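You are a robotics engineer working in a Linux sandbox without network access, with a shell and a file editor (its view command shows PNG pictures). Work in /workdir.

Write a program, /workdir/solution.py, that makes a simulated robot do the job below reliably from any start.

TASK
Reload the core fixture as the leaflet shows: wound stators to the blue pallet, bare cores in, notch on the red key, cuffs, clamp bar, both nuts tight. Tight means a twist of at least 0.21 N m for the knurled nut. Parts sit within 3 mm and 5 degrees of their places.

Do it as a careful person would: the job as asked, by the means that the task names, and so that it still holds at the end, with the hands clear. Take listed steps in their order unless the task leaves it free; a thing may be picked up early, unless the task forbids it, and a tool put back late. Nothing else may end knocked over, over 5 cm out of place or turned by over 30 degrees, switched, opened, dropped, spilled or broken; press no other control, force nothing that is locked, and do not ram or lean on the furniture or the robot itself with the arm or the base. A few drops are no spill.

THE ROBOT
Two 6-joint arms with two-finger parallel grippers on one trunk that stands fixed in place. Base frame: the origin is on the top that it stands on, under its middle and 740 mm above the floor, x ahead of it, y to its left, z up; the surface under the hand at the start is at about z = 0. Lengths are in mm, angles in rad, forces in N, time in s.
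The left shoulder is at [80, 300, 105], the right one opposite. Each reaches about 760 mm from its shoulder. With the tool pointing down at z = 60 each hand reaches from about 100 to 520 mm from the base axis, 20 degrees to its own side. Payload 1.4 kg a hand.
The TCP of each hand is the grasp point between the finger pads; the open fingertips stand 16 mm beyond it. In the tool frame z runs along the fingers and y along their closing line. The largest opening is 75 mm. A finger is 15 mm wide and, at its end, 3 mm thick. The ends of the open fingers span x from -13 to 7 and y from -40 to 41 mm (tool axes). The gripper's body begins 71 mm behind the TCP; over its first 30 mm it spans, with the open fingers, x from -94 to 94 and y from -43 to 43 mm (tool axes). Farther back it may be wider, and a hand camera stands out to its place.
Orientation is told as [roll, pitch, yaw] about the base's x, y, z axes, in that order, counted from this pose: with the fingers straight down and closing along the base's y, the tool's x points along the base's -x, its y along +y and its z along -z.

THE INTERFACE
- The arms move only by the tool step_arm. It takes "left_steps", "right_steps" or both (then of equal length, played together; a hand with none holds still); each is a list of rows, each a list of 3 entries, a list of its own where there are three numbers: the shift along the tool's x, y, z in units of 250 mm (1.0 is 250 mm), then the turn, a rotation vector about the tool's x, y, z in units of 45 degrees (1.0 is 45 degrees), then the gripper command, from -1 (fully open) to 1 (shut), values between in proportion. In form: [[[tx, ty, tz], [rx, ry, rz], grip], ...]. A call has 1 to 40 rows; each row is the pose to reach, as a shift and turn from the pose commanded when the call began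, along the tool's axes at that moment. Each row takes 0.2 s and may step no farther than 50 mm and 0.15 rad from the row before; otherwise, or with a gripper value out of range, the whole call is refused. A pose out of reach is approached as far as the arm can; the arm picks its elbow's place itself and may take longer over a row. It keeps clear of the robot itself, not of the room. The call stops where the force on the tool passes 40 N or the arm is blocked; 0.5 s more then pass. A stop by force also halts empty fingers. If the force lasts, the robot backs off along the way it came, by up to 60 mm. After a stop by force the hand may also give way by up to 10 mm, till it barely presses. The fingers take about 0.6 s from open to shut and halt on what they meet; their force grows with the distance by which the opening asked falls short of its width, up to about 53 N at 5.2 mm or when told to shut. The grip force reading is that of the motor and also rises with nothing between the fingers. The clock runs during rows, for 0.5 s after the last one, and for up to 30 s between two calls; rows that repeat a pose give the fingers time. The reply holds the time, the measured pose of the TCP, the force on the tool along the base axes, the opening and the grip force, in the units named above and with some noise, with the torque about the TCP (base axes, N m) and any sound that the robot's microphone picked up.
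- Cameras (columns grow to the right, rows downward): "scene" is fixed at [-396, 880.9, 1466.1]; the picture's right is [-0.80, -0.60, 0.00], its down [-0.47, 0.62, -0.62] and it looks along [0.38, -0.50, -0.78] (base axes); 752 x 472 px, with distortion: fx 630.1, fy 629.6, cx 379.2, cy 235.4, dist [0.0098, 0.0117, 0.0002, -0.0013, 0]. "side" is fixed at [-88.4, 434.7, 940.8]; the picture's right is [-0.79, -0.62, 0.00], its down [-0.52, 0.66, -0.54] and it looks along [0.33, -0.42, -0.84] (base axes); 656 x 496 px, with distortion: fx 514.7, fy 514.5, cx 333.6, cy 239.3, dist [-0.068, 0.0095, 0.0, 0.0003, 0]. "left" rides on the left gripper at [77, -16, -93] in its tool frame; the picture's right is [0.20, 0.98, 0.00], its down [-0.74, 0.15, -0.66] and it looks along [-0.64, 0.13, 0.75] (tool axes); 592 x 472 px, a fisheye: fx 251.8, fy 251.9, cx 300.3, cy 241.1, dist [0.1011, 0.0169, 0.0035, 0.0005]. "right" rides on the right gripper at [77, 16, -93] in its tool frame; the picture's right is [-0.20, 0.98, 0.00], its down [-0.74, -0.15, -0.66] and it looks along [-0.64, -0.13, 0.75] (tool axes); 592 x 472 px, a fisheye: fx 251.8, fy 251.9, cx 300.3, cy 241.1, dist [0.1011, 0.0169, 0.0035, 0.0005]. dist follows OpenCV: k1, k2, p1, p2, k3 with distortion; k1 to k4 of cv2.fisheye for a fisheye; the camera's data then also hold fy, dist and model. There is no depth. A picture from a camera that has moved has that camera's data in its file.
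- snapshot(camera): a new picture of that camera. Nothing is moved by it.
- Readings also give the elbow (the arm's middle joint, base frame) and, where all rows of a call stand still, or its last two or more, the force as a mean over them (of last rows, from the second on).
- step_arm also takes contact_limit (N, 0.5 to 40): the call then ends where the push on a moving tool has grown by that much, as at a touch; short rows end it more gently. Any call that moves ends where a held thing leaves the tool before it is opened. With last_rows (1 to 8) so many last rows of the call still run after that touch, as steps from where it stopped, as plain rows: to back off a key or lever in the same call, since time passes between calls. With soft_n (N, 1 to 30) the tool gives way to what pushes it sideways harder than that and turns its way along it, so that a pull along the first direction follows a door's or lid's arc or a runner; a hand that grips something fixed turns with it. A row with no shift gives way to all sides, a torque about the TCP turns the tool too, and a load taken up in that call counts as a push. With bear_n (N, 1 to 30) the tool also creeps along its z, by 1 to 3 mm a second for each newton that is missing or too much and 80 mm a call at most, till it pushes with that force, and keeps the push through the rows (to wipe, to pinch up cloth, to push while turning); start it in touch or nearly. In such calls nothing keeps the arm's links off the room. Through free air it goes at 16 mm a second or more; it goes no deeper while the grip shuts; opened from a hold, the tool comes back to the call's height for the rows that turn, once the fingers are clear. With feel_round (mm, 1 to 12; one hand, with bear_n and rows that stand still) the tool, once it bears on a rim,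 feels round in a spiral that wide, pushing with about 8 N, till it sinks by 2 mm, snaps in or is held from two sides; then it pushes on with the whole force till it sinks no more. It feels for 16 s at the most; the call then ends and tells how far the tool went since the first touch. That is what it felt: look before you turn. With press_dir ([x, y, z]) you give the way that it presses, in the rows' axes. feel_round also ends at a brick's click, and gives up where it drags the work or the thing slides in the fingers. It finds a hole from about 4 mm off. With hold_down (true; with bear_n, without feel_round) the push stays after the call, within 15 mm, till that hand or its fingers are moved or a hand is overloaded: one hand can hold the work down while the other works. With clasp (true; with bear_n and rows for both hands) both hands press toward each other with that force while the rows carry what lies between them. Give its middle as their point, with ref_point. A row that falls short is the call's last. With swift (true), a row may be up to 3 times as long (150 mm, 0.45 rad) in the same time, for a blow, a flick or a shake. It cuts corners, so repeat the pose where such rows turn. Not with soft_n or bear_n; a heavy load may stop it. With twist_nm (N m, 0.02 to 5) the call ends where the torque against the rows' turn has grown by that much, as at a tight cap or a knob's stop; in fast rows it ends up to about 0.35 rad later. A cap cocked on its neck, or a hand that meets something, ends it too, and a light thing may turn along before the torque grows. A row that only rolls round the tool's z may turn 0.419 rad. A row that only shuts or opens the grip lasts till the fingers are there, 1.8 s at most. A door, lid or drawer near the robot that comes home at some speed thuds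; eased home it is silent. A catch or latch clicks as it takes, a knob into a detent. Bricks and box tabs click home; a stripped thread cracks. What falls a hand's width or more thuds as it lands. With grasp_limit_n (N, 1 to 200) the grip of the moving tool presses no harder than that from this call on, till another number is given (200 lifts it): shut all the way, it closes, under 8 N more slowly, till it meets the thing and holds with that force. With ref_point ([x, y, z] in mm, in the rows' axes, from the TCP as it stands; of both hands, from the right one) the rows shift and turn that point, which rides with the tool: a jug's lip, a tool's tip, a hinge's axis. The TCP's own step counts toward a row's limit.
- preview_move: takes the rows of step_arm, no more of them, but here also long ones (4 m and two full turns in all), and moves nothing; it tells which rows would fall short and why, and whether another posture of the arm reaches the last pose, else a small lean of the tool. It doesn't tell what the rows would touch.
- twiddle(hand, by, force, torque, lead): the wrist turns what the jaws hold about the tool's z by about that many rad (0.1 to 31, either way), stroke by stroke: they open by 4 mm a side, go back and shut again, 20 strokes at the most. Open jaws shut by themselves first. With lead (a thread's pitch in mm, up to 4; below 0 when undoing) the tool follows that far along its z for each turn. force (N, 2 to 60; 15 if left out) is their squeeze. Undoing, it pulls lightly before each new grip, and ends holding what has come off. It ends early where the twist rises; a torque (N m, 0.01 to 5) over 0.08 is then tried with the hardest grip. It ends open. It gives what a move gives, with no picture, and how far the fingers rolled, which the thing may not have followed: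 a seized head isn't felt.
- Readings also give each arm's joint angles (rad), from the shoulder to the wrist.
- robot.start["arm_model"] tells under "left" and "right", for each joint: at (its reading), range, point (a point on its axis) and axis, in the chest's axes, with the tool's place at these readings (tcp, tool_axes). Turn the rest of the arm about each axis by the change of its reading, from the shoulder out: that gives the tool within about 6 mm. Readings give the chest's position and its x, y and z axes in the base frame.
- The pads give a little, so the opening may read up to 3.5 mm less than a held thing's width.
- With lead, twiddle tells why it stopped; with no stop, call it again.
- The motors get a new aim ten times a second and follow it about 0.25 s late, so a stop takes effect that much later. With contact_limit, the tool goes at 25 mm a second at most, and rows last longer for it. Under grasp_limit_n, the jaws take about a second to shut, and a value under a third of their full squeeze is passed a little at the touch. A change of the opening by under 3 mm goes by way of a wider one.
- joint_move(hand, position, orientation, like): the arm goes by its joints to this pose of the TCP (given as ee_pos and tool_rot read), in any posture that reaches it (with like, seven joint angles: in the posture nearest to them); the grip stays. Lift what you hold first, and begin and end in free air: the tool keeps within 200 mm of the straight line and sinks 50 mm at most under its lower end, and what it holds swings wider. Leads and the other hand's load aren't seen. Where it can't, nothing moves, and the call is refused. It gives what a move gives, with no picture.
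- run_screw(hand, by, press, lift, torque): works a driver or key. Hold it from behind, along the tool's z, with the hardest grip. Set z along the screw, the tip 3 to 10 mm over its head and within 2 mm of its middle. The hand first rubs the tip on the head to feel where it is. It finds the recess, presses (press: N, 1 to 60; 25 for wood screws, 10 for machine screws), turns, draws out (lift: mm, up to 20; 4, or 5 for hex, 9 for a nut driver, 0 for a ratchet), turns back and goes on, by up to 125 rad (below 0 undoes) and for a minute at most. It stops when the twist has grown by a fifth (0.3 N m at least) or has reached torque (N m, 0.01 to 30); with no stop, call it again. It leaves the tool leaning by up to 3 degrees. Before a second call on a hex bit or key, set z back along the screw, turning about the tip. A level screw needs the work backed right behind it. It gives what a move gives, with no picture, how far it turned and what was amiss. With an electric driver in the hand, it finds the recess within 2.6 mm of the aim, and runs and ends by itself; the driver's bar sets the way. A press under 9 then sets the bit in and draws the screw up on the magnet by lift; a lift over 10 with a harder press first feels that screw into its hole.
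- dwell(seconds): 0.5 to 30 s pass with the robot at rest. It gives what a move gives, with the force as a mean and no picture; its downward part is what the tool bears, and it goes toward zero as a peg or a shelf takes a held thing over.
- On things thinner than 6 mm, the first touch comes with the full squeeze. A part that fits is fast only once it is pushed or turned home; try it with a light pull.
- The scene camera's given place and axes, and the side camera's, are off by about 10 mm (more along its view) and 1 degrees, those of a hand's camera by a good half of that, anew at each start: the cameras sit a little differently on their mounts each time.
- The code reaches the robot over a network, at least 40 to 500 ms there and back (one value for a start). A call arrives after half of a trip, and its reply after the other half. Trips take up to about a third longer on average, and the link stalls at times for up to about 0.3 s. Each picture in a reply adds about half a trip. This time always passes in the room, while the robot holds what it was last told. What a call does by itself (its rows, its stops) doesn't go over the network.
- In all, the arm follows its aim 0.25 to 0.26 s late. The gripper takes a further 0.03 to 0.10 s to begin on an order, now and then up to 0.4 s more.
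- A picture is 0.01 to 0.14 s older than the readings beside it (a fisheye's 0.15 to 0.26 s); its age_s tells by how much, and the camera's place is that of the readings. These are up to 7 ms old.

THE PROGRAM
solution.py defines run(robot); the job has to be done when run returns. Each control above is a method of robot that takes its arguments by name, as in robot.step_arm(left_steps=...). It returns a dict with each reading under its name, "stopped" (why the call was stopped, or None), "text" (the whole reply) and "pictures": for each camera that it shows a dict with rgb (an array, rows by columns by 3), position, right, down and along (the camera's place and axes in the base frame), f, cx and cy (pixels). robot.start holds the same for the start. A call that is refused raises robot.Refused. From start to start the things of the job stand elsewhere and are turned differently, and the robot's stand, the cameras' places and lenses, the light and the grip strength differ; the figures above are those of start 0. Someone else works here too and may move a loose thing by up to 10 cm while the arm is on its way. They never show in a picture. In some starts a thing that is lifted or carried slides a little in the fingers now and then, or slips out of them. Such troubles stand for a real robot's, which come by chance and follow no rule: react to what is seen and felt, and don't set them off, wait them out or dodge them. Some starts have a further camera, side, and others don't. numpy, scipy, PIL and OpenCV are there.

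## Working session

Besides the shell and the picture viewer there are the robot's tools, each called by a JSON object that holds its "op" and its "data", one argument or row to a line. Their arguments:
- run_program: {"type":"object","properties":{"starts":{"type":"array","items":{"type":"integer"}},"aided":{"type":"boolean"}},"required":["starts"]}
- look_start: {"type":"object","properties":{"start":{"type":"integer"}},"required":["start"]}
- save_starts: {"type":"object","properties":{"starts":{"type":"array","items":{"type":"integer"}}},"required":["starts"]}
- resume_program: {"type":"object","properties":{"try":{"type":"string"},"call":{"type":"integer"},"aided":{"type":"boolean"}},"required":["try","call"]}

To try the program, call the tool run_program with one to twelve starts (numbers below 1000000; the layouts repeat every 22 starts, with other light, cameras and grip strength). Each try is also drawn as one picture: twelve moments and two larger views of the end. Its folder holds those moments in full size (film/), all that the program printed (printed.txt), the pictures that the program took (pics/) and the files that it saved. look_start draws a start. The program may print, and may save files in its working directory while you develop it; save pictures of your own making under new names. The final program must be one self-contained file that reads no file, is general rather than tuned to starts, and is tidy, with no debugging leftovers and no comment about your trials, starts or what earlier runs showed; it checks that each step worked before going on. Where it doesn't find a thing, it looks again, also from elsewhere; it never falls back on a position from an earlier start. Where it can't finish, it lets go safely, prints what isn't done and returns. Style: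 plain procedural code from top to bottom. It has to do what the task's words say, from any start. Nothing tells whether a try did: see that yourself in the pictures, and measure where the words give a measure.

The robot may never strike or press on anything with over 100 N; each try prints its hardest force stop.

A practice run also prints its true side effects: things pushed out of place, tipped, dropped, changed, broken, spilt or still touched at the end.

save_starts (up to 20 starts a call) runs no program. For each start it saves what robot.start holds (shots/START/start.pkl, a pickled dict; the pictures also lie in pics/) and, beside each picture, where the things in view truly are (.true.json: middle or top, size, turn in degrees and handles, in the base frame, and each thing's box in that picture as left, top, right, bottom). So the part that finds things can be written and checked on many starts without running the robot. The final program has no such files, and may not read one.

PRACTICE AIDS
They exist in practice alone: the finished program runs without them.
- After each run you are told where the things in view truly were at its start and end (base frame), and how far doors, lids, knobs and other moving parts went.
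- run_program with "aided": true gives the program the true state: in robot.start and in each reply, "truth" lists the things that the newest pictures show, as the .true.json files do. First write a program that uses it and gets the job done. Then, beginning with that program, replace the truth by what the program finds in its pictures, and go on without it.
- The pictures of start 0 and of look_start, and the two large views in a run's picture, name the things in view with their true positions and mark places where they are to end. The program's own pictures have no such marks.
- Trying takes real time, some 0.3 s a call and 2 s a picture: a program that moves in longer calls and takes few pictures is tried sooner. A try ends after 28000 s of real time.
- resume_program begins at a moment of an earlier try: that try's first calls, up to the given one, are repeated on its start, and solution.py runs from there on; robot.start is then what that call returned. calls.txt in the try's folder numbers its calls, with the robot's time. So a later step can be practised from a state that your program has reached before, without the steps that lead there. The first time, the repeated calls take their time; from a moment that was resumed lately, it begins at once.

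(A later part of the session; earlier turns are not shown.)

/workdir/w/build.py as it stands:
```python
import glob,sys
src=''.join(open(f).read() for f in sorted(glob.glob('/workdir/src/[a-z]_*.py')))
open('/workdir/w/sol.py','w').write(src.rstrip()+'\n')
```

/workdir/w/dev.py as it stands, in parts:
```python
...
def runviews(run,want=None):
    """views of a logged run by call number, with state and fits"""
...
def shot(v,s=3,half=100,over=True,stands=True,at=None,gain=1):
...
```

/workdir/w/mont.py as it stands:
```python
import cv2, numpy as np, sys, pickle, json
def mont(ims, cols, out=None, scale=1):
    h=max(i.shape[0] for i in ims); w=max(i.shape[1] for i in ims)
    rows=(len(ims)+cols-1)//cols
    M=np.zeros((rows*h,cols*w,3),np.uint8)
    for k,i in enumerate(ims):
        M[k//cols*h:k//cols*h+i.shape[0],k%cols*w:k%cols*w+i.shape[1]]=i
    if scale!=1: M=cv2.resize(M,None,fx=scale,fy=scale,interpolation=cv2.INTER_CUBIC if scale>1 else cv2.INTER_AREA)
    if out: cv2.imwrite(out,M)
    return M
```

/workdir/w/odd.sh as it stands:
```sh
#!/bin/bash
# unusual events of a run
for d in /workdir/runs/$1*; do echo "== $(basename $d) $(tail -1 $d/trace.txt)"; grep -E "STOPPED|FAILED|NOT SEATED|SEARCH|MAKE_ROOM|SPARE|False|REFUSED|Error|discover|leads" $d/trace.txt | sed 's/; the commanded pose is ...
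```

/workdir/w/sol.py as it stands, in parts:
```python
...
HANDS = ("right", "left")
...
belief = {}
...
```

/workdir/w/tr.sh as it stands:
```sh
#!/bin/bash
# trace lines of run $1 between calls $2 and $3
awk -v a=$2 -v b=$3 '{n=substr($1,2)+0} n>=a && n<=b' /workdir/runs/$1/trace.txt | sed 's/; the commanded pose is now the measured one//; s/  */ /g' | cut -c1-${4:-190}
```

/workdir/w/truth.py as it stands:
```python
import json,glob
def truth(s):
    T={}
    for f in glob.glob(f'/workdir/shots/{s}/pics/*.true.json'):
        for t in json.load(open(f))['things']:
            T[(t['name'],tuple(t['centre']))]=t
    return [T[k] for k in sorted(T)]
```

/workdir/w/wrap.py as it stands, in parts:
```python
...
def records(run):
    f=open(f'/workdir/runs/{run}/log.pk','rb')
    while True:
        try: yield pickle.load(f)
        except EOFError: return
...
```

```bash
cd /workdir/w; for s in 230 231 232 234 237 238 239 240 241; do ./odd.sh 020_start$s 125; done
```

```text
== 020_start230 [366] end 1433s real 103s cpu
== 020_start231 [395] end 1623s real 119s cpu
[56]  find False s0.03 d [0. 0. 0.] r [0. 0. 0.] t0 loc[451. 237.   1.] T[125  47  25] y112 t0
[56] SEARCH_NEAR
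[56]  discover stator ['[118.6  47.9  24.4] t0 y145 s0.64']
== 020_start232 [447] end 1650s real 115s cpu
[154] STOPPED row 7 (left hand): the held thing left the tool
[156] PICK FAILED
== 020_start234 [410] end 1504s real 106s cpu
[217] PICK FAILED
[230] PICK FAILED
[230] MAKE_ROOM
[242] PICK FAILED
== 020_start237 [431] end 1598s real 126s cpu
[91] STOPPED row 7 (left hand): the held thing left the tool
[93] PICK FAILED
[96]  find False s0.08 d [0. 0. 0.] r [0. 0. 0.] t14 loc[114.  83.   3.] T[230 335  29] y-30 t180
[96] SEARCH_NEAR
[96]  discover stator []
[98]  discover stator ['[225.6 339.3  24.7] t0 y163 s0.59']
[107] BRING FAILED
[107] SPARE_GOAL
[146] PICK FAILED
[183]  find False s0.10 d [0. 0. 0.] r [0. 0. 0.] t0 loc[0. 0. 0.] T[243 425  13] y98 t0
[183] SEARCH_NEAR
[183]  discover core ['[237.7 427.1  10.2] t0 y-171 s0.65']
== 020_start238 [397] end 1484s real 109s cpu
[227] SEARCH_BENCH
[230]  discover cuff []
[232]  discover cuff []
[234]  discover cuff ['[367.4 -26.7   9. ] t0 y-136 s0.83']
== 020_start239 [406] end 1523s real 123s cpu
[47] PICK FAILED
[102]  find False s0.06 d [0. 0. 0.] r [0. 0. 0.] t0 loc[391. 248.   2.] T[81 77 25] y-78 t0
[102] SEARCH_NEAR
[102]  discover stator ['[64.  77.7 24.4] t0 y81 s0.69']
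== 020_start240 [388] end 1458s real 111s cpu
[85]  leads 0.09
[88]  leads 0.60
== 020_start241 [402] end 1523s real 111s cpu
[339]  start_nut False
```

```bash
cd /workdir/w; ./tr.sh 020_start235 41 140 150 | grep -v "shut at\|width"
```

```text
[42] find True s0.51 d [ 0.8 0.5 -0.8] r [ 1.9 -1.7 1. ] t23 loc[416. 271. 3.] T[320 -77 31] y83 t20
[42] plan stator [312.7 -80.8 32.1] t23 y129 right c-1 seat ('stator', 1) th0.1 
[48] hold s0.53 d [-1.2 -0.7 -1.2] r [0.4 3.3 0. ] loc[449. 221. 2.] now [-0.4 1.7 31.3] r[-2 -2 0]
[51] wobble True [-1. 0.9 0.4] r[ 0 -1 0] F [-3.6 -0.8 -0.3] w55.2
[54] SEATED stator s0.61 [-0.4 1.7 0.4] [-0.1 -0.6 -0. ] loc[531. 278. 1.] T[ 319 -166 35] y-88 t0
[54] plan stator [ 371.1 -264.8 34.3] t29 y-78 right c5 seat ('stator', 0) th0.2 
[56] find True s0.47 d [-0.7 2.8 -0.6] r [2.4 1.1 0.9] t31 loc[475. 256. 1.] T[ 382 -260 33] y95 t27
[56] plan stator [ 370.4 -262. 33.7] t31 y-77 right c1 seat ('stator', 0) th0.2 
[63] hold s0.61 d [-0.2 -0.4 -0.9] r [0.3 3.2 0.1] loc[271. 152. 2.] now [-0.8 -0.1 31.1] r[2 2 0]
[66] wobble True [-0.7 1.1 1.5] r[0 0 0] F [-4. 0.1 0.3] w55.4
[69] SEATED stator s0.56 [0. 0.2 0.1] [-1.9 -0.1 0. ] loc[269. 142. 2.] T[ 319 -244 35] y-76 t0
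[69] plan stator [336. 77.3 25.9] t0 y156 right c5 seat ('stator', 2) th0.0 
[71] find True s0.40 d [-0.2 -0.8 -1.4] r [ 0. 0. -0.] t0 loc[427. 278. 0.] T[340 81 25] y2 t0
[71] plan stator [335.8 76.5 24.5] t0 y156 right c0 seat ('stator', 2) th0.0 
[81] hold s0.57 d [ 2.4 -0.7 0.4] r [0.6 1. 0. ] loc[141. 64. 0.] now [-0.6 -1.9 33.1] r[ 0 -1 -1]
[84] wobble True [-0.3 0.3 -0.7] r[0 0 0] F [-3.9 -0.2 -0.8] w55.3
[87] SEATED stator s0.55 [ 0.1 0.8 -0.4] [-0.7 0.5 -0. ] loc[167. 88. 0.] T[ 242 -244 35] y-176 t0
[89] find True s0.74 d [-0.2 0.5 -0.8] r [ 0. 0. -0.1] t90 loc[192. 131. 1.] T[128 159 28] y-149 t90
[89] leads 0.06
[92] find True s0.64 d [ 1.1 -0. 1.2] r [-0.7 -0.4 -0.1] t89 loc[336. 205. 2.] T[128 159 28] y-149 t90
[92] leads 0.34
[92] plan stator [125.4 160. 28.2] t91 y27 left c138 seat None th1.2 [460. 460. 31.] t23 y132
[92] plan stator [125.4 160. 28.2] t91 y27 left c138 seat None th1.2 [460. 460. 31.] t23 y132
[92] MAKE_ROOM
[92] plan cuff [139.9 82.6 8.5] t0 y-4 left c19 seat None th0.0 [190. 490. 8.5] t0 y170
[94] find True s0.75 d [ 0.2 -0. 0.2] r [-0. -0. 0.] t0 loc[382. 259. 1.] T[144 82 9] y155 t0
[94] plan cuff [140. 82.6 8.7] t0 y-4 left c14 seat None th0.0 [190. 490. 8.5] t0 y170
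[98] SET_DOWN
[100] hold s0.73 d [-1.2 0.4 0.2] r [ 0.3 -0.9 -0. ] loc[0. 0. 0.] now [-1.9 1.5 28.9] r[1 1 0]
[103] plan stator [125.4 160. 28.2] t91 y27 left c136 seat None th1.2 [460. 460. 31.] t23 y132
[103] plan stator [125.4 160. 28.2] t91 y27 left c136 seat None th1.2 [460. 460. 31.] t23 y132
[103] SEARCH_NEAR
[105] discover stator ['[126.2 158.7 23.9] t86 y-134 s0.49']
[108] find True s0.77 d [-2.4 1.9 3. ] r [4.4 2.6 0.1] t91 loc[258. 149. 3.] T[128 159 28] y-149 t90
[108] leads 0.07
[111] find True s0.66 d [ 2.1 -1. 0.9] r [-1.3 -0.7 0.2] t89 loc[331. 214. 2.] T[128 159 28] y-149 t90
[111] leads 0.35
[111] plan stator [125.9 159.7 27.8] t91 y-147 left c383 seat None th1.2 [460. 460. 31.] t23 y152
[111] plan stator [125.9 159.7 27.8] t91 y-147 left c383 seat None th1.2 [460. 460. 31.] t23 y152
[111] MAKE_ROOM
[111] plan stator [125.9 159.7 27.8] t91 y-147 left c383 seat None th1.2 [460. 460. 31.] t23 y152
[111] plan stator [125.9 159.7 27.8] t91 y-147 left c383 seat None th1.2 [460. 460. 31.] t23 y152
[111] SEARCH_NEAR
[113] discover stator []
[115] discover stator ['[126.4 153.7 22.2] t86 y-78 s0.38']
[118] find True s0.72 d [-1.9 6.1 5.3] r [ 3.9 2.2 -0.9] t90 loc[270. 157. 0.] T[128 159 28] y-149 t90
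[118] leads 0.10
[121] find True s0.63 d [ 1.4 -0.2 0.6] r [-0.6 -0.4 0.3] t89 loc[342. 217. 1.] T[128 159 28] y-149 t90
[121] leads 0.31
[121] plan stator [125.9 159.6 28. ] t91 y-126 left c195 seat None th1.2 [460. 460. 31.2] t23 y142
[121] plan stator [125.9 159.6 28. ] t91 y-126 left c195 seat None th1.2 [460. 460. 31.2] t23 y142
[121] MAKE_ROOM
[121] plan stator [125.9 159.6 28. ] t91 y-126 left c195 seat None th1.2 [460. 460. 31.2] t23 y142
[121] plan stator [125.9 159.6 28. ] t91 y-126 left c195 seat None th1.2 [460. 460. 31.2] t23 y142
[121] SEARCH_NEAR
[123] discover stator []
[125] discover stator ['[125.9 156.5 24.9] t89 y28 s0.36']
[128] find True s0.76 d [-1.2 4.6 2.3] r [ 2.3 1.3 -1.1] t91 loc[246. 133. 7.] T[128 159 28] y-149 t90
[128] leads 0.06
[131] find True s0.64 d [ 1.1 -1.1 1.1] r [-1.1 -0.6 -0.1] t90 loc[334. 206. 1.] T[128 159 28] y-149 t90
[131] leads 0.35
[131] plan stator [125.8 160. 28.2] t90 y30 left c466 seat None th1.2 [460. 460. 31.2] t23 y110
[131] plan stator [125.8 160. 28.2] t90 y30 left c466 seat None th1.2 [460. 460. 31.2] t23 y110
[131] MAKE_ROOM
[131] plan stator [125.8 160. 28.2] t90 y30 left c466 seat None th1.2 [460. 460. 31.2] t23 y110
[132] end 682s real 98s cpu
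```

```bash
cd /workdir/w; ./tr.sh 020_start233 41 300 140 | grep -v "shut at\|width" | head -120
```

```text
[42] find True s0.74 d [ 0.7 -0.4 -1.4] r [-1.8 -1. -0.8] t22 loc[382. 305. 1.] T[314 -38 31] y-66 t19
[42] plan stator [316.8 -40.3 31.6] t22 y-179 right c0 seat ('stator', 3) th0.2 
[47] STOPPED step_arm stopped in row 8 (right hand): the held thing left the tool
[47] step_arm stopped in row 8 (right hand): the held thing left the tool
[49] PICK FAILED
[49] plan stator [150.9 3.9 25.4] t0 y144 right c5 seat ('stator', 0) th0.2 
[52] find True s0.72 d [-0.9 -0.1 -0.9] r [-0.1 -0.1 -0. ] t0 loc[254. 179. 2.] T[148 4 25] y25 t0
[52] plan stator [149.9 3.8 24.5] t0 y144 right c-0 seat ('stator', 0) th0.2 
[58] hold s0.63 d [-1.8 0.1 -0.5] r [-0.2 -0.2 0. ] loc[652. 453. 1.] now [-3. -0.2 29.8] r[1 1 0]
[61] wobble True [-0.1 -0.6 0.6] r[0 0 0] F [-3.5 0.4 0. ] w55.5
[64] SEATED stator s0.75 [ 0.1 0.1 -0.3] [-0.4 -1. 0. ] loc[684. 490. 1.] T[ 319 -394 35] y-50 t0
[64] plan stator [ 310.4 -217.9 30.7] t12 y-147 right c5 seat ('stator', 3) th0.1 
[66] find True s0.56 d [ 0.5 -0.7 -0.4] r [0. 2.5 0. ] t14 loc[726. 544. 3.] T[ 311 -215 30] y-99 t14
[66] plan stator [ 310.9 -218.6 30.3] t14 y-147 right c0 seat ('stator', 3) th0.1 
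[72] hold s0.79 d [-0.7 -0.1 -0.9] r [-0.5 0.8 0. ] loc[246. 169. 1.] now [-0.8 -1.5 33.7] r[1 0 0]
[75] wobble True [ 0.3 -0.1 0.2] r[0 0 0] F [-3. -1.1 -1.3] w55.3
[78] SEATED stator s0.72 [-0.1 -0.3 0.2] [-1.4 -0.4 0. ] loc[310. 197. 0.] T[ 241 -316 35] y-152 t0
[78] plan stator [ 394.8 -339.9 26.1] t0 y40 right c5 seat ('stator', 1) th0.0 
[80] find True s0.48 d [ 0.1 0.3 -1.3] r [-0. 0. -0.] t0 loc[160. 92. 1.] T[ 397 -336 25] y138 t0
[80] plan stator [ 394.8 -339.6 24.8] t0 y40 right c0 seat ('stator', 1) th0.0 
[86] hold s0.49 d [-2.5 0. -0.4] r [ 0.2 -0.8 -0. ] loc[597. 420. 2.] now [ 0.2 2.8 29.7] r[1 0 0]
[89] wobble True [ 0.3 -0.2 -0.3] r[0 0 0] F [-2.8 0.6 -0.2] w55.3
[92] SEATED stator s0.67 [ 0.5 0.4 -0.3] [ 0.1 -0.5 0. ] loc[570. 418. 1.] T[ 319 -316 35] y167 t0
[92] plan stator [316.8 -40.3 31.6] t22 y-179 right c5 seat ('stator', 2) th0.0 
[94] find True s0.64 d [23.8 16.9 -7.5] r [-3.1 21.4 -0.5] t0 loc[531. 390. 2.] T[338 -20 25] y-57 t0
[94] plan stator [340.6 -23.4 24.1] t0 y-179 right c2 seat ('stator', 2) th0.2 
[96] find True s0.47 d [-0.7 0.3 -0.1] r [0. 0. 0.] t0 loc[505. 362. 2.] T[338 -20 25] y-57 t0
[96] plan stator [339.9 -23.2 24. ] t0 y-179 right c1 seat ('stator', 2) th0.1 
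[98] find True s0.42 d [ 1. -0.3 0.5] r [-0. -0. 0.] t0 loc[530. 392. 1.] T[338 -20 25] y-57 t0
[98] plan stator [341. -23.5 24.5] t0 y-179 right c1 seat ('stator', 2) th0.1 
[104] hold s0.66 d [-0.3 0.1 -0.8] r [-0.5 -1.8 0. ] loc[119. 66. 0.] now [-3.8 0.8 31.2] r[-1 1 0]
[107] wobble True [-0. -0.4 0.1] r[0 0 0] F [-3.4 0.6 -1.4] w55.5
[110] SEATED stator s0.76 [-0. -0.1 0.7] [-0. 0.8 0. ] loc[124. 79. 0.] T[ 241 -394 35] y-170 t0
[110] plan core [434.2 190.2 16.9] t0 y126 left c6 seat ('core', 3) th0.0 
[113] find True s0.59 d [ 1.2 1. -1.8] r [-0. 0. -0.8] t0 loc[0. 0. 0.] T[429 195 17] y37 t0
[113] plan core [435.4 191.2 15.1] t0 y125 left c2 seat ('core', 3) th0.0 
[116] PICK FAILED
[116] plan core [341.7 238.9 15.2] t0 y-15 left c7 seat ('core', 1) th0.1 
[118] find True s0.60 d [ 0.6 0.1 -0.8] r [-0. 0. 0.2] t0 loc[0. 0. 0.] T[335 242 17] y-105 t0
[118] plan core [342.3 238.9 14.4] t0 y-15 left c2 seat ('core', 1) th0.1 
[129] hold s0.54 d [-3.8 0.5 -2.7] r [-0.6 1.9 -0.7] loc[293. 228. 2.] now [-12.2 2.2 28.3] r[0 3 0]
[132] wobble True [-9. -1.7 6.9] r[-1 1 -1] F [-2.4 4.3 -1.3] w55.3
[135] hold s0.54 d [-3.8 0.7 -2.7] r [-0.8 2.1 -1.1] loc[297. 239. 3.] now [-10.3 3.1 33.8] r[0 2 0]
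[138] wobble True [-10.5 0.9 7. ] r[-1 1 0] F [ 3.6 -4.4 3.7] w55.3
[141] hold s0.55 d [-3.8 0.7 -2.7] r [-0.9 4. -0.6] loc[304. 243. 3.] now [-8.5 3.6 34.4] r[-2 3 -1]
[144] wobble True [-8.6 -3.1 7.2] r[-2 1 0] F [-3.1 5.7 -1.3] w55.3
[147] hold s0.53 d [-3.6 0.6 -2.9] r [-0.8 3.6 -1. ] loc[285. 235. 4.] now [-11. 3.1 28.4] r[ 1 1 -1]
[150] wobble True [-10. -2.3 6.9] r[-1 1 0] F [-2.6 2.3 -0.3] w55.1
[151] SET_DOWN
[151] SPARE_GOAL
[153] hold s0.53 d [-8. 0.3 0.4] r [-0.1 3.9 -0.3] loc[0. 0. 0.] now [209. 488. -12.4] r[-1 1 0]
[156] plan core [167.3 293.4 11.7] t0 y176 left c9 seat ('core', 2) th0.4 
[158] find True s0.65 d [ 2. 0. -0.1] r [0.1 0. 1.3] t0 loc[18. 14. 0.] T[160 294 13] y87 t0
[158] plan core [169.4 293.4 11.6] t0 y177 left c4 seat ('core', 2) th0.3 
[169] hold s0.61 d [-1.5 0.5 1.5] r [-0.6 1.7 -0.5] loc[488. 358. 2.] now [-7.4 0.8 28.3] r[ 0 -1 0]
[172] wobble True [-1.8 -0. 4.6] r[ 0 -1 -1] F [ 0.6 -3.9 1.1] w55.5
[175] hold s0.60 d [-1.7 0.6 1.6] r [-0.8 0.3 -1. ] loc[493. 349. 3.] now [-6.7 0.5 34.7] r[-1 2 0]
[178] wobble True [-4.2 1.7 6.4] r[ 0 0 -1] F [-0.1 -5.5 0.9] w55.4
[181] hold s0.63 d [-1.9 0.6 1.5] r [-0.8 -1.9 -1.5] loc[498. 360. 2.] now [-7.7 1.4 32.7] r[-1 3 0]
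[184] wobble True [-2.2 -1.2 5.2] r[-1 -1 -1] F [ 0.8 3.8 -2. ] w55.4
[187] hold s0.62 d [-1.9 0.5 1.4] r [-0.2 -2.5 -1.5] loc[494. 370. 1.] now [-6.2 -0. 34.7] r[ 0 1 -1]
[190] wobble True [-5.3 -1.9 6.6] r[-1 -1 -1] F [-0.2 -4.4 2.9] w55.4
[191] SET_DOWN
[191] SPARE_GOAL
[193] hold s0.62 d [-2.2 0.6 1.4] r [-0.2 -4.6 -1.7] loc[492. 339. 0.] now [-34.6 203.5 0. ] r[-1 3 1]
[196] plan core [111.1 173. 12.3] t0 y-13 left c9 seat ('core', 2) th0.1 
[198] find True s0.58 d [ 0.9 -0.5 -1. ] r [0. 0.1 0. ] t0 loc[231. 129. 1.] T[106 173 13] y-103 t0
[198] plan core [112. 172.5 11.3] t0 y-13 left c5 seat ('core', 2) th0.1 
[209] hold s0.54 d [-4.9 0.2 2.5] r [ 1.5 2. -3.1] loc[503. 324. 3.] now [-4.8 1.5 29.7] r[-3 1 3]
[212] wobble True [-9.6 2.8 6.5] r[ 0 1 -1] F [-3.2 4.1 -0.1] w55.5
[215] hold s0.56 d [-2.9 0.2 3.9] r [ 1.5 1.1 -2.1] loc[455. 275. 1.] now [-13.3 3.7 28.9] r[-3 -1 -1]
[215] wobble False [-13.3 3.7 28.9] r[-3 -1 -1] F [ 0.7 -1. -0.7] w55.1
[218] hold s0.55 d [-2.8 0.2 3.9] r [ 1.6 1.1 -1.9] loc[464. 294. 1.] now [-9.9 6.1 29.1] r[-2 -1 -1]
[221] wobble True [-0.4 0.4 -0.6] r[-1 0 0] F [-1.9 5.8 -3.6] w55.1
[224] SEATED core s0.51 [-0.2 -0.1 -0.4] [-1.1 1.4 -0.3] loc[515. 325. 1.] T[245 -38 43] y-89 t0
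[224] plan core [460. 360. 12.5] t0 y0 left c1 seat ('core', 3) th0.0 
[226] find True s0.60 d [-10.3 -2.9 -0.7] r [ 0. 0. -1.6] t0 loc[0. 0. 0.] T[441 363 13] y-90 t0
[226] plan core [449.7 357.1 11.8] t0 y-2 left c-4 seat ('core', 3) th0.0 
[237] hold s0.51 d [ 2.2 0.2 -2.7] r [ 0.1 -0.1 -1.8] loc[402. 259. 0.] now [-10.2 1.5 28. ] r[0 2 1]
[240] wobble True [-7.9 3.7 7. ] r[ 0 0 -1] F [-2.4 2.1 1.9] w55.5
[243] hold s0.49 d [ 2.2 0.2 -2.6] r [ 0.2 0.1 -1.8] loc[422. 276. 1.] now [-7.7 1.3 32. ] r[ 0 1 -1]
[246] wobble True [-5.7 3.1 6.7] r[ 1 0 -1] F [ 1.3 -3.1 3.1] w55.5
[249] hold s0.52 d [ 2.2 0.2 -2.6] r [ 0.4 -0.1 -1.6] loc[419. 270. 0.] now [-7.6 1.9 31.8] r[ 0 1 -1]
[252] wobble True [-1.1 -0.1 0.2] r[-1 -1 0] F [-0.7 4.9 -1.8] w55.5
[255] SEATED core s0.47 [-0.3 -0.9 -1.3] [ 0. -0.2 -0.8] loc[479. 297. 2.] T[245 46 43] y-91 t0
[255] plan core [220. 160. 12.5] t0 y0 right c3 seat ('core', 0) th0.2 
[258] find True s0.50 d [-7.8 2.4 -1.9] r [-0. -0. 0.2] t0 loc[43. 9. 0.] T[207 166 13] y-90 t0
[258] plan core [212.2 162.4 10.6] t0 y0 right c-1 seat ('core', 0) th0.2 
[264] hold s0.47 d [-4.8 0. -4.6] r [ 0.6 -0.4 0.2] loc[306. 186. 0.] now [-1.8 0.7 31.5] r[ 0 -1 0]
[267] wobble True [2.7 0.1 6. ] r[ 0 -1 0] F [-2.7 -0.5 6.4] w55.6
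[270] hold s0.44 d [-5.1 -0.1 -4.1] r [ 0.7 -0.4 -0.1] loc[309. 178. 2.] now [-0.7 -0.1 29.3] r[0 0 0]
[273] wobble True [0.5 1. 2.1] r[ 1 -1 0] F [-3. -1.3 2.5] w55.6
[276] SEATED core s0.65 [-0.1 0.2 -0.4] [-0.5 0.4 0.5] loc[410. 278. 4.] T[ 245 -206 43] y-90 t0
[276] plan core [435.4 191.2 15.1] t0 y125 left c7 seat ('core', 1) th0.2 
[279] find True s0.57 d [-1.2 1.2 -0.1] r [-0. -0. -0.6] t0 loc[0. 0. 0.] T[427 196 17] y36 t0
[279] plan core [434.2 192.3 15. ] t0 y124 left c2 seat ('core', 1) th0.2 
[282] PICK FAILED
[282] MAKE_ROOM
[282] plan core [434.2 192.3 15. ] t0 y124 left c7 seat ('core', 1) th0.2 
[284] find True s0.58 d [-1.4 1.5 0.1] r [-0. 0. -0.4] t0 loc[0. 0. 0.] T[425 198 17] y36 t0
[284] plan core [432.8 193.9 15. ] t0 y124 left c2 seat ('core', 1) th0.2 
[287] PICK FAILED
[287] plan core [432.8 193.9 15. ] t0 y124 left c7 seat ('core', 1) th0.2 
[289] find True s0.59 d [-1.2 1.1 0. ] r [ 0. -0. -0.4] t0 loc[0. 0. 0.] T[424 199 17] y35 t0
[289] plan core [431.6 195. 15.1] t0 y124 left c1 seat ('core', 1) th0.2 
[300] hold s0.48 d [-3.7 0.5 -3.3] r [-0.9 1.1 -0.5] loc[206. 129. 0.] now [-12.4 3.5 31. ] r[2 1 0]
```

```bash
cd /workdir/w; grep -n "REFUSED\|STOPPED\|joint_move\|out of reach" ../runs/020_start233/trace.txt | cut -c1-170 | head -20; cat > t51.py <<'EOF'
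from dev import *
np.set_printoptions(precision=0,suppress=True,linewidth=170)
for run in sys.argv[1:]:
    R={h:[] for h in HANDS}
    for r in records(run):
        if r[0]=='map': belief.update(r[3]['belief'])
        if r[0]=='cmd' and r[8]: R[r[2]].append((r[1],r[4][-1]-r[5],r[6],r[4][-1]-r[3][0],r[5],r[7]))
    for h in HANDS:
        D=np.array([x[1] for x in R[h]])*1000; W=np.array([x[2] for x in R[h]]); M=np.array([x[3] for x in R[h]]); o=[]
        hi=[np.median(D[(M[:,j]>.04)&(W[:,j]>.9),j]) for j in range(6)]; lo=[np.median(D[(M[:,j]<-.04)&(W[:,j]<-.9),j]) for j in range(6)]
        print(run[-3:],h[0],'bias',(np.array(hi)+lo)/2,'fric',(np.array(hi)-lo)/2,end=' | ' if h=='right' else '\n')
EOF
python t51.py 020_start2{30..41} 017_start22{0,1,2,3,4,5,6,8,9}
```

```text
7:[47] STOPPED step_arm stopped in row 8 (right hand): the held thing left the tool; the commanded pose is now the measured one
243:[538] STOPPED step_arm stopped in row 1 (right hand): the force on the tool passed its limit at 40 N (the readings are from after the stop); the commanded pose is now
249:[541] joint_move stops so far: 1, the hardest at 40 N
230 r bias [-2. -1. -5.  0.  1.  1.] fric [ 2. 15. 14. 12. 11. 18.] | 230 l bias [ 0.  1. -3. -1.  0. -1.] fric [ 1. 17. 15. 14. 10. 10.]
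231 r bias [ 0. -1. -4. -1.  1.  4.] fric [ 1. 19. 16. 11. 13. 19.] | 231 l bias [-3. -1. -0. -1.  1.  5.] fric [ 1. 16. 12. 12. 13. 15.]
232 r bias [ 3. -8.  3. -1. -5.  0.] fric [ 6. 16. 12. 12. 11. 16.] | 232 l bias [ 0. -1. -4. -0.  0. -5.] fric [ 3. 17. 15. 10. 17. 19.]
233 r bias [ 1. -1. -5. -1. -2.  0.] fric [ 2. 16. 14. 14. 14. 13.] | 233 l bias [ -1.   4. -23.  -3.  14.   7.] fric [ 0. 25. 19. 15. 16.  9.]
234 r bias [ 0.  1. -3. -1. -2.  2.] fric [ 4. 15. 14. 13. 12. 18.] | 234 l bias [-2.  1. -7.  0. -7. -1.] fric [ 2. 13. 18.  9. 12. 16.]
235 r bias [-2.  1. -6. -3. -2. -2.] fric [ 4. 17. 16. 12. 12. 15.] | 235 l bias [ 1. -1. -3. -1. -2.  1.] fric [ 4. 12. 16.  9. 13. 15.]
236 r bias [ 1. -0. -2. -3. -0.  2.] fric [ 1. 13. 13. 12. 13. 12.] | 236 l bias [ -1.   4.  -2. -13.  13.   2.] fric [-0. 19. 14. 15. 16.  9.]
237 r bias [ -4.   4. -10.   5.   2.  10.] fric [ 4. 15. 15. 10. 12. 19.] | 237 l bias [-1. -1. -4.  1. -1. -3.] fric [ 2. 14. 14. 10. 12. 16.]
238 r bias [-0. -2. -2. -1.  2.  2.] fric [ 3. 15. 13. 11. 13. 15.] | 238 l bias [-0. -3. -4.  1.  2. -4.] fric [ 2. 17. 14. 11. 14. 19.]
239 r bias [-2. -1. -2. -1. -1.  3.] fric [ 4. 18. 14. 11. 15. 19.] | 239 l bias [ 0. -0. -3. -1. -0. -4.] fric [ 2. 14. 13. 11. 11. 16.]
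240 r bias [-2. -1. -3. -2. -0.  2.] fric [ 4. 16. 14. 10. 11. 18.] | 240 l bias [-2. -1. -5. -0. -5. -1.] fric [ 3. 16. 14. 13. 17. 13.]
241 r bias [-1. -1. -3. -1. -1.  3.] fric [ 2. 17. 14. 10.  8. 20.] | 241 l bias [-2. -2. -1. -4.  5. -0.] fric [ 1. 15. 13. 11. 15. 10.]
220 r bias [-0. -1. -3. -1.  0.  3.] fric [ 4. 16. 13. 11. 10. 20.] | 220 l bias [-2. -3. -2.  1. -1. -2.] fric [ 4. 17. 13. 11. 11. 11.]
221 r bias [-2.  0. -3. -2.  1.  0.] fric [ 4. 16. 14. 10. 12. 18.] | 221 l bias [ 0. -2. -6. -0. -0.  0.] fric [ 2. 18. 15. 14. 14. 14.]
222 r bias [-1. -1. -3. -1. -1.  3.] fric [ 2. 16. 13. 13. 14. 17.] | 222 l bias [ -5.   3. -15.   1.   3.   0.] fric [-1. 17. 16. 13. 15. 17.]
223 r bias [-0.  1. -7.  2. -1.  2.] fric [ 5. 14. 13. 11. 13. 16.] | 223 l bias [-1. -1. -2. -2. -3. -5.] fric [ 5. 15. 13.  9. 13. 19.]
224 r bias [-1. -1. -4. -1.  1.  3.] fric [ 5. 16. 14. 12. 13. 19.] | 224 l bias [ 1. -1. -3.  1. -3.  0.] fric [ 2. 16. 15. 13. 16. 13.]
225 r bias [-1.  1. -5.  1.  2.  2.] fric [ 4. 16. 14. 11. 10. 18.] | 225 l bias [-1. -1. -3. -2.  0. -4.] fric [ 2. 14. 15. 12. 11. 17.]
226 r bias [-2.  0. -4. -0. -1.  2.] fric [ 3. 14. 15. 12.  8. 19.] | 226 l bias [-0. -2. -5.  1. -2. -4.] fric [ 0. 16. 17. 13. 11. 21.]
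228 r bias [-0. -1. -2. -2. -2.  1.] fric [ 2. 15. 14. 11. 11. 18.] | 228 l bias [ 0. -2. -5.  1. -2. -2.] fric [ 4. 14. 13. 10. 12. 15.]
229 r bias [ 0. -1. -2. -1. -1.  3.] fric [ 5. 17. 14. 10. 13. 15.] | 229 l bias [ 1. -1. -5.  1. -1. -3.] fric [ 3. 13. 15. 14. 14. 18.]
```

```bash
cd /workdir/w; cat > t52.py <<'EOF'
from dev import *
np.set_printoptions(precision=0,suppress=True,linewidth=170)
run,h=sys.argv[1:3]; a,b=map(int,sys.argv[3:5])
for r in records(run):
    if r[0]=='map': belief.update(r[3]['belief'])
    if r[0]=='call' and r[2]=='joint_move' and a<=r[1]<=b: print(r[1],'JM',r[3]['hand'],np.array(r[3]['position']),np.array(r[4][r[3]['hand']+'_ee_pos']),r[4]['text'][:0])
    if r[0]=='cmd' and r[2]==h and a<=r[1]<=b:
        print(r[1],r[8],'res',(r[4][-1]-r[5])*1000,'way',r[6],'q',np.array2string(r[5],precision=2))
EOF
python t52.py 020_start233 left 0 132; python t52.py 020_start236 left 0 45
```

```text
2 JM right [ 397. -297.  205.] [ 400. -297.  201.] 
4 True res [ -2.  -9. -10.  10.  -1.  -2.] way [-1. -1. -1.  1. -0. -1.] q [0.01 0.3  1.19 1.47 1.56 0.01]
5 JM left [397. 296. 198.] [398. 295. 192.] 
6 True res [ -5.  -7.   3. -12. -12. -11.] way [-1. -1.  1. -1.  1. -1.] q [-0.8  -0.11  1.66  1.3   1.59 -0.  ]
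24 True res [ -3. -12.  11.   9. -19.  13.] way [-1. -1.  1.  1. -1.  1.] q [-0.93 -0.14  1.82  1.37  1.1   1.43]
26 True res [ -0.  18. -23.  16.  -0.   7.] way [ 1.  1. -1.  1. -1.  1.] q [-0.32  0.16  1.41  1.43  1.08  1.55]
28 True res [  9.  -9.  10. -20.  -2.  -1.] way [ 1. -1.  1. -1. -1. -1.] q [ 0.15 -0.03  1.68  1.39  1.07  1.46]
30 True res [  2. -11.   5.  -6.   1. -10.] way [ 1. -1.  1. -1. -1. -1.] q [ 0.55 -0.13  1.82  1.37  1.05  1.4 ]
32 True res [  5. -11.  16.   6.  18. -17.] way [ 1. -1.  1.  1.  1. -1.] q [ 1.56 -0.21  1.87  1.4   2.04 -1.39]
34 True res [ -6.   9. -12.   5. -15. -16.] way [-1.  1. -1.  1. -0. -1.] q [ 0.84  0.09  1.48  1.44  2.04 -1.53]
36 True res [  3.  22. -24. -10. -15.  -3.] way [-1.  1. -1.  1. -1. -1.] q [ 0.15  0.23  1.32  1.46  2.04 -1.57]
38 True res [ 0. -8.  3. -5. 15. 14.] way [-1. -1.  1. -1.  1.  1.] q [-0.34  0.09  1.49  1.44  2.06 -1.51]
40 True res [ -1. -21.  19. -17. -10.  20.] way [-1. -1.  1. -1. -1.  1.] q [-0.8  -0.1   1.64  1.3   1.57 -0.01]
50 JM right [312. -25. 142.] [312. -26. 144.] 
112 True res [ -4.  21. -36.   6.  18.  16.] way [ 1.  1. -1.  1.  0.  1.] q [0.2  0.61 1.23 1.39 1.56 0.81]
114 True res [ -6.  26.  -9. -17.  22.  -3.] way [-1.  1.  0. -1.  1. -1.] q [0.19 0.61 1.24 1.35 1.56 0.78]
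115 True res [ -6.  24. -20.  -5.  22.  15.] way [-1.  1.  1. -1.  1.  1.] q [0.19 0.63 1.4  1.19 1.56 0.79]
116 True res [ -4. -21. -36.   7.  12.   9.] way [-1. -1. -1.  1.  1.  1.] q [0.19 0.61 1.26 1.38 1.56 0.79]
117 True res [ -4. -16.  -5. -15. -10.  -1.] way [-1. -1.  1. -1. -1. -1.] q [0.07 0.29 1.71 1.29 1.51 0.65]
119 True res [ -6.  15.  -9. -15.  -4.  18.] way [-1.  1.  1. -1. -1.  1.] q [0.07 0.3  1.74 1.26 1.51 0.66]
120 True res [ -5.  18.  -4. -24.   8.  15.] way [-1.  1.  1. -1.  0.  1.] q [0.07 0.34 1.85 1.11 1.51 0.66]
121 True res [ -1. -21.  -2. -23.   2.   2.] way [-1. -1.  1. -1.  0.  1.] q [0.07 0.34 1.86 1.09 1.51 0.66]
122 True res [ -2. -15.  -9. -12.  -1.  -1.] way [-1. -1.  1. -1.  0.  1.] q [0.07 0.32 1.86 1.08 1.51 0.66]
123 True res [  1. -16.  -8. -13.  20.   2.] way [-1. -1.  1. -1.  1.  1.] q [0.07 0.32 1.87 1.07 1.51 0.66]
124 True res [ -0. -17.  -6. -16.   3.   0.] way [-1. -1.  1. -1.  1.  1.] q [0.07 0.31 1.88 1.07 1.51 0.66]
125 True res [ -0. -18.  -5. -19.  19.   0.] way [-1. -1.  1. -1.  1.  1.] q [0.07 0.31 1.88 1.06 1.51 0.66]
126 True res [ -2. -15.  -8. -13.  18.   1.] way [-1. -1.  1. -1.  1.  1.] q [0.07 0.3  1.89 1.06 1.51 0.66]
127 True res [ -1. -26. -40.  16.   2.   3.] way [-1. -1. -1.  1.  1.  1.] q [0.07 0.26 1.8  1.22 1.51 0.66]
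128 True res [-11.  23. -33. -12.  -7.   4.] way [ 1.  1.  1. -1. -1.  1.] q [1.03 0.68 1.08 1.41 1.44 1.88]
130 True res [ -6. -14. -25. -17.  23.   5.] way [ 1. -1.  1. -1.  1.  1.] q [1.06 0.65 1.18 1.28 1.54 1.89]
132 True res [-15.  34. -35.   3.  -5. -13.] way [-1.  1. -1.  1. -1. -1.] q [1.04 0.67 1.18 1.29 1.47 1.87]
2 JM right [ 397. -297.  205.] [ 398. -296.  202.] 
4 True res [ -1. -19.  -4.  10.   1.  -2.] way [-0. -1. -1.  1. -0. -0.] q [0.01 0.31 1.17 1.47 1.56 0.01]
5 JM left [397. 296. 199.] [401. 295. 192.] 
6 True res [  1. -16.  13. -18.   5.  -0.] way [-1. -1.  1. -1.  1. -1.] q [-0.81 -0.1   1.65  1.3   1.58 -0.01]
24 True res [ -6. -12.  13.   7. -22.  14.] way [-1. -1.  1.  1. -1.  1.] q [-0.92 -0.14  1.82  1.37  1.1   1.43]
26 True res [ 6.  2. 10. -4. -7. 11.] way [ 1.  1. -1.  1. -1.  1.] q [-0.33  0.18  1.38  1.45  1.09  1.55]
28 True res [-15. -12.  22. -18. -14. -26.] way [ 1. -1.  1. -1. -1. -1.] q [ 0.17 -0.02  1.67  1.39  1.08  1.48]
30 True res [  9.  -7.  -2.  -5. -11.  -5.] way [ 1. -1.  1. -1. -1. -1.] q [ 0.54 -0.13  1.83  1.37  1.06  1.39]
32 True res [ 11. -11.   6.  15.  16. -10.] way [ 1. -1.  1.  1.  1. -1.] q [ 1.55 -0.21  1.88  1.39  2.05 -1.4 ]
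34 True res [ -2.  19. -37.  28. -15.  -8.] way [-1.  1. -1.  1. -1. -1.] q [ 0.84  0.08  1.51  1.42  2.04 -1.53]
36 True res [  0.  11. -16.  12.   9.  -7.] way [-1.  1. -1.  1.  0. -1.] q [ 0.16  0.25  1.31  1.44  2.04 -1.57]
38 True res [ -5. -15.  12.   2.  13.   5.] way [-1. -1.  1.  1.  1.  1.] q [-0.34  0.09  1.48  1.46  2.06 -1.5 ]
40 True res [ -3. -20.  20. -20. -10.  14.] way [-1. -1.  1. -1. -1.  1.] q [-0.8  -0.1   1.64  1.3   1.57 -0.  ]
```

```bash
cd /workdir/w; ./odd.sh 020_start236 150 | head -50; ./tr.sh 020_start236 300 560 140 | grep -n "bar" | head -20
```

```text
== 020_start236 [560] end 2041s real 180s cpu
[61] STOPPED row 11 (right hand): the held thing left the tool
[61] BRING FAILED
[63] SEARCH_NEAR
[66]  discover stator ['[ 187.4 -130.2   27.5] t76 y-67 s0.74']
[97]  leads 0.07
[100]  leads 0.24
[138] PICK FAILED
[236] SPARE_GOAL
[241] MAKE_ROOM
[246] PICK FAILED
[251] PICK FAILED
[251] SEARCH_NEAR
[253]  discover core ['[454.7 489.5  11.1] t0 y22 s0.51']
[258] PICK FAILED
[263] PICK FAILED
[263] MAKE_ROOM
[318] SPARE_GOAL
[377] SPARE_GOAL
[452] SPARE_GOAL
[457] MAKE_ROOM
[523] SPARE_GOAL
[535]  find False s0.06 d [0. 0. 0.] r [0. 0. 0.] t0 loc[0. 0. 0.] T[118 496  54] y-126 t10
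[535] SEARCH_NEAR
[535]  discover bar ['[129.2 500.5  -0.1] t0 y-30 s0.33']
[540] PICK FAILED
[545] PICK FAILED
[545] MAKE_ROOM
[550] PICK FAILED
[552]  find False s0.26 d [0. 0. 0.] r [0. 0. 0.] t0 loc[0. 0. 0.] T[104 506  50] y-123 t26
[552] SEARCH_NEAR
[552]  discover bar ['[ 83.1 483.6  -0. ] t0 y-31 s0.34']
[554]  find False s0.17 d [0. 0. 0.] r [0. 0. 0.] t0 loc[0. 0. 0.] T[ 96 508  47] y-125 t27
[554] SEARCH_NEAR
[554]  discover bar ['[ 65.8 440.7   0. ] t0 y-29 s0.34']
[556]  find False s0.12 d [0. 0. 0.] r [0. 0. 0.] t0 loc[0. 0. 0.] T[ 95 509  47] y-125 t29
[556] SEARCH_NEAR
[556]  discover bar []
[558]  discover bar ['[ 79.4 504.4  -0. ] t0 y-38 s0.33']
    if s.n>=s.cap: raise RuntimeError('call cap')
RuntimeError: call cap
79:[488] plan bar [433. 34.9 0.6] t0 y2 left c1 seat ('bar', 0) th0.1 
81:[490] plan bar [433.2 35.6 -0.2] t0 y2 left c-4 seat ('bar', 0) th0.1 
103:[533] plan bar [100. 490. 0.] t0 y-20 left c9 seat ('bar', 0) th0.0 
107:[535] discover bar ['[129.2 500.5 -0.1] t0 y-30 s0.33']
108:[535] plan bar [129.2 500.5 -0.1] t0 y-30 left c4 seat ('bar', 0) th0.0 
110:[537] plan bar [127.1 502.9 -0.6] t0 y-31 left c-1 seat ('bar', 0) th0.0 
112:[540] plan bar [127.1 502.9 -0.6] t0 y-31 left c4 seat ('bar', 0) th0.0 
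114:[542] plan bar [127.5 505.3 -0.1] t0 y-30 left c-1 seat ('bar', 0) th0.0 
117:[545] plan bar [127.5 505.3 -0.1] t0 y-30 left c4 seat ('bar', 0) th0.0 
119:[547] plan bar [121.8 508.8 -0.5] t0 y-28 left c-1 seat ('bar', 0) th0.0 
121:[550] plan bar [121.8 508.8 -0.5] t0 y-28 left c4 seat ('bar', 0) th0.0 
124:[552] discover bar ['[ 83.1 483.6 -0. ] t0 y-31 s0.34']
125:[552] plan bar [ 83.1 483.6 -0. ] t0 y-31 left c4 seat ('bar', 0) th0.0 
128:[554] discover bar ['[ 65.8 440.7 0. ] t0 y-29 s0.34']
129:[554] plan bar [ 65.8 440.7 0. ] t0 y-29 left c12 seat ('bar', 0) th0.1 
132:[556] discover bar []
133:[558] discover bar ['[ 79.4 504.4 -0. ] t0 y-38 s0.33']
134:[558] plan bar [ 79.4 504.4 -0. ] t0 y-38 left c4 seat ('bar', 0) th0.0 
136:[560] plan bar [ 82.3 505.2 -0.2] t0 y-35 left c-1 seat ('bar', 0) th0.0 
```

```bash
cd /workdir/w; ./tr.sh 020_start236 488 536 140 | grep -v "shut at\|width"; ./tr.sh 020_start236 56 104 150| grep -v "shut at\|width"; ./tr.sh 020_start237 84 125 150| grep -v "shut at\|width"
```

```text
[488] SEATED cuff s0.80 [-0.8 -0.1 0.8] [-1.2 -0.2 0. ] loc[313. 208. 5.] T[245 -22 58] y147 t0
[488] plan bar [433. 34.9 0.6] t0 y2 left c1 seat ('bar', 0) th0.1 
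[490] find True s0.88 d [ 0.2 0.7 -0.8] r [0.1 0.4 0.3] t0 loc[159. 75. 2.] T[430 20 16] y-90 t0
[490] plan bar [433.2 35.6 -0.2] t0 y2 left c-4 seat ('bar', 0) th0.1 
[501] hold s0.67 d [2.5 0.4 0.9] r [-0.1 -1.1 -0.3] loc[259. 150. 2.] now [-10.7 -0.4 40.8] r[-1 3 0]
[504] wobble True [-1.5 -0.7 12.9] r[-1 -1 0] F [-1. 0.9 3.8] w21.1
[507] hold s0.68 d [2.3 0.2 1.1] r [ 0.3 -1.5 0.2] loc[272. 151. 2.] now [-2.4 1.5 43.7] r[ 0 1 -1]
[510] wobble True [-1. 1.2 14.8] r[ 0 -1 -1] F [-1.1 -2.2 8.9] w21.1
[513] hold s0.66 d [ 2.3 -0. 1.1] r [ 0.7 -1.4 0.3] loc[263. 135. 2.] now [-6.6 -0.5 41. ] r[0 2 0]
[516] wobble True [-0.9 2.7 14.6] r[ 0 -1 0] F [-1.1 -2.7 10.2] w20.9
[519] hold s0.66 d [ 2.4 -0.1 1.1] r [ 0.7 -1.3 0.4] loc[261. 150. 1.] now [-6.9 -0.6 41.2] r[-1 1 -1]
[522] wobble True [-2.1 2.8 14.6] r[ 0 -1 0] F [-0.8 -2.8 9.3] w20.9
[523] SET_DOWN
[523] SPARE_GOAL
[525] step_arm the left upper arm leant on something, up to 18 N
[526] hold s0.64 d [0.3 1. 3.8] r [-1.7 -8.1 7. ] loc[0. 0. 0.] now [-151.4 469.4 -17.3] r[ -1 5 -29]
[527] step_arm the left upper arm leant on something, up to 17 N
[528] hold s0.53 d [-4.8 1.1 4.3] r [ -2.9 -16.7 15.3] loc[14. 13. 0.] now [-149.1 469.3 -20.6] r[ -1 7 -31]
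[529] step_arm the left upper arm leant on something, up to 7 N
[530] hold s0.51 d [-8.8 0.3 0.6] r [ -5.7 -24.2 24.1] loc[80. 52. 0.] now [-148.4 468. -17.9] r[ -1 5 -31]
[531] step_arm the left upper arm leant on something, up to 18 N
[532] step_arm the left upper arm leant on something, up to 16 N
[533] step_arm the left upper arm leant on something, up to 8 N
[533] plan bar [100. 490. 0.] t0 y-20 left c9 seat ('bar', 0) th0.0 
[534] step_arm the left upper arm leant on something, up to 7 N
[535] find False s0.06 d [0. 0. 0.] r [0. 0. 0.] t0 loc[0. 0. 0.] T[118 496 54] y-126 t10
[535] SEARCH_NEAR
[535] discover bar ['[129.2 500.5 -0.1] t0 y-30 s0.33']
[535] plan bar [129.2 500.5 -0.1] t0 y-30 left c4 seat ('bar', 0) th0.0 
[56] find True s0.60 d [ 2. 0.8 -0.1] r [-1.8 1.5 -0.3] t24 loc[500. 337. 1.] T[147 -77 32] y20 t25
[56] plan stator [155.3 -71.4 31.9] t24 y-137 right c0 seat ('stator', 3) th0.0 
[61] STOPPED step_arm stopped in row 11 (right hand): the held thing left the tool
[61] step_arm stopped in row 11 (right hand): the held thing left the tool
[61] BRING FAILED
[63] SEARCH_NEAR
[66] discover stator ['[ 187.4 -130.2 27.5] t76 y-67 s0.74']
[66] plan stator [330.9 106.4 25.3] t0 y46 right c5 seat ('stator', 0) th0.2 
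[68] find True s0.64 d [ 0.5 0.2 -0.6] r [ 0. -0. 0.] t0 loc[239. 186. 4.] T[330 95 25] y93 t0
[68] plan stator [331.4 106.6 24.7] t0 y46 right c1 seat ('stator', 0) th0.2 
[75] hold s0.54 d [ 0.4 -0.2 -0.6] r [ 0. -1.6 -0. ] loc[190. 117. 0.] now [-2.3 1. 27.9] r[-1 -1 0]
[78] wobble True [ 1.3 -0.1 0.9] r[-1 -1 0] F [-4.2 0.1 0.2] w55.2
[81] SEATED stator s0.69 [ 0.4 -0.4 0.5] [ 1.1 -0.3 0. ] loc[167. 100. 2.] T[ 319 -294 35] y-1 t0
[81] plan stator [161.7 237.1 24.9] t0 y178 right c7 seat ('stator', 3) th0.4 
[83] find True s0.73 d [-0.3 0.1 -0.4] r [-0. -0. 0.] t0 loc[116. 77. 4.] T[165 231 25] y100 t0
[83] plan stator [161.4 237.2 24.4] t0 y178 right c2 seat ('stator', 3) th0.4 
[89] hold s0.70 d [-1.2 -0.3 -2.2] r [-0.3 0.5 0.1] loc[243. 164. 3.] now [-5. -1.3 30.5] r[0 1 0]
[92] wobble True [-0.5 0.8 0.8] r[0 0 0] F [-3.3 -1.9 0.7] w55.7
[95] SEATED stator s0.76 [-0.4 0.7 -0.2] [-1. -0.4 -0. ] loc[258. 168. 0.] T[ 241 -216 35] y-17 t0
[97] find True s0.72 d [-1.1 -0.8 1.5] r [0.3 1.3 0.6] t77 loc[286. 212. 2.] T[ 178 -138 30] y87 t103
[97] leads 0.07
[100] find True s0.57 d [2.5 0. 0.8] r [-0.8 -2.2 -0.1] t75 loc[478. 296. 2.] T[ 178 -138 30] y87 t103
[100] leads 0.24
[100] plan stator [ 188.7 -131. 29.7] t105 y-65 right c32 seat None th1.1 [ 300. -390. 29.6] t17 y111
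[103] find True s0.67 d [-2.8 0.8 -0.8] r [-0. 0.5 0.8] t104 loc[270. 126. 1.] T[ 178 -138 30] y87 t103
[103] plan stator [ 186. -130.1 28.9] t104 y-65 right c29 seat None th1.2 [ 300. -390. 31.] t23 y112
[86] find True s0.77 d [-2. 1.2 -2.6] r [ 0.1 -1.1 0.3] t14 loc[118. 97. 1.] T[246 241 33] y73 t13
[86] plan stator [242.9 243. 32.2] t14 y9 left c2 seat ('stator', 3) th0.4 
[91] STOPPED step_arm stopped in row 7 (left hand): the held thing left the tool
[91] step_arm stopped in row 7 (left hand): the held thing left the tool
[93] PICK FAILED
[93] plan stator [242.9 243. 32.2] t14 y9 left c8 seat ('stator', 3) th0.4 
[96] find False s0.08 d [0. 0. 0.] r [0. 0. 0.] t14 loc[114. 83. 3.] T[230 335 29] y-30 t180
[96] SEARCH_NEAR
[96] discover stator []
[98] discover stator ['[225.6 339.3 24.7] t0 y163 s0.59']
[98] plan stator [225.6 339.3 24.7] t0 y163 left c10 seat ('stator', 3) th0.4 
[100] find True s0.65 d [ 1.8 -4.6 -0.2] r [0. 0. 0.] t0 loc[261. 111. 1.] T[230 335 29] y-30 t180
[100] plan stator [227.3 334.7 24.5] t0 y163 left c5 seat ('stator', 3) th0.4 
[107] hold s0.73 d [ 0.5 0.3 -0.8] r [ 0. -2.3 -0. ] loc[217. 131. 5.] now [-5.8 -1.1 35.3] r[-4 -1 -1]
[107] BRING FAILED
[107] SET_DOWN
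[107] SPARE_GOAL
[109] hold s0.72 d [ 0.2 0.5 -0. ] r [-0.1 -1.8 0. ] loc[417. 185. 1.] now [213.8 675.3 15.2] r[ 1 1 10]
[112] plan stator [460. 460. 24.] t0 y180 left c2 seat ('stator', 3) th0.4 
[114] find True s0.71 d [-0.1 1. -2.1] r [1.4 1.1 0. ] t2 loc[457. 242. 0.] T[465 459 25] y-10 t180
[114] plan stator [459.9 461. 21.9] t2 y-180 left c-3 seat ('stator', 3) th0.4 
[120] hold s0.73 d [-2.1 0.2 -1.2] r [ 0.3 -1.4 -0.1] loc[206. 134. 1.] now [-2.8 -0.5 29.6] r[-2 0 0]
[123] wobble True [-0.7 0.3 0.4] r[0 0 0] F [-3.8 8.3 -3.8] w55.7
```

```bash
cd /workdir/w; cat > t53.py <<'EOF'
from dev import *
I=[]
for run,N in (('017_start222',[72,85,99]),('020_start237',[86,98,101])):
    V=runviews(run,range(min(N)-3,max(N)+3)); print(list(V))
    for n in N:
        n=min(V,key=lambda k:abs(k-n)); I.append(shot(V[n],3,80,False,gain=1.3))
mont(I,3,'a.png')
EOF
python t53.py
```

```text
[70, 72, 83, 85, 93, 99]
[83, 86, 96, 98, 100]
```

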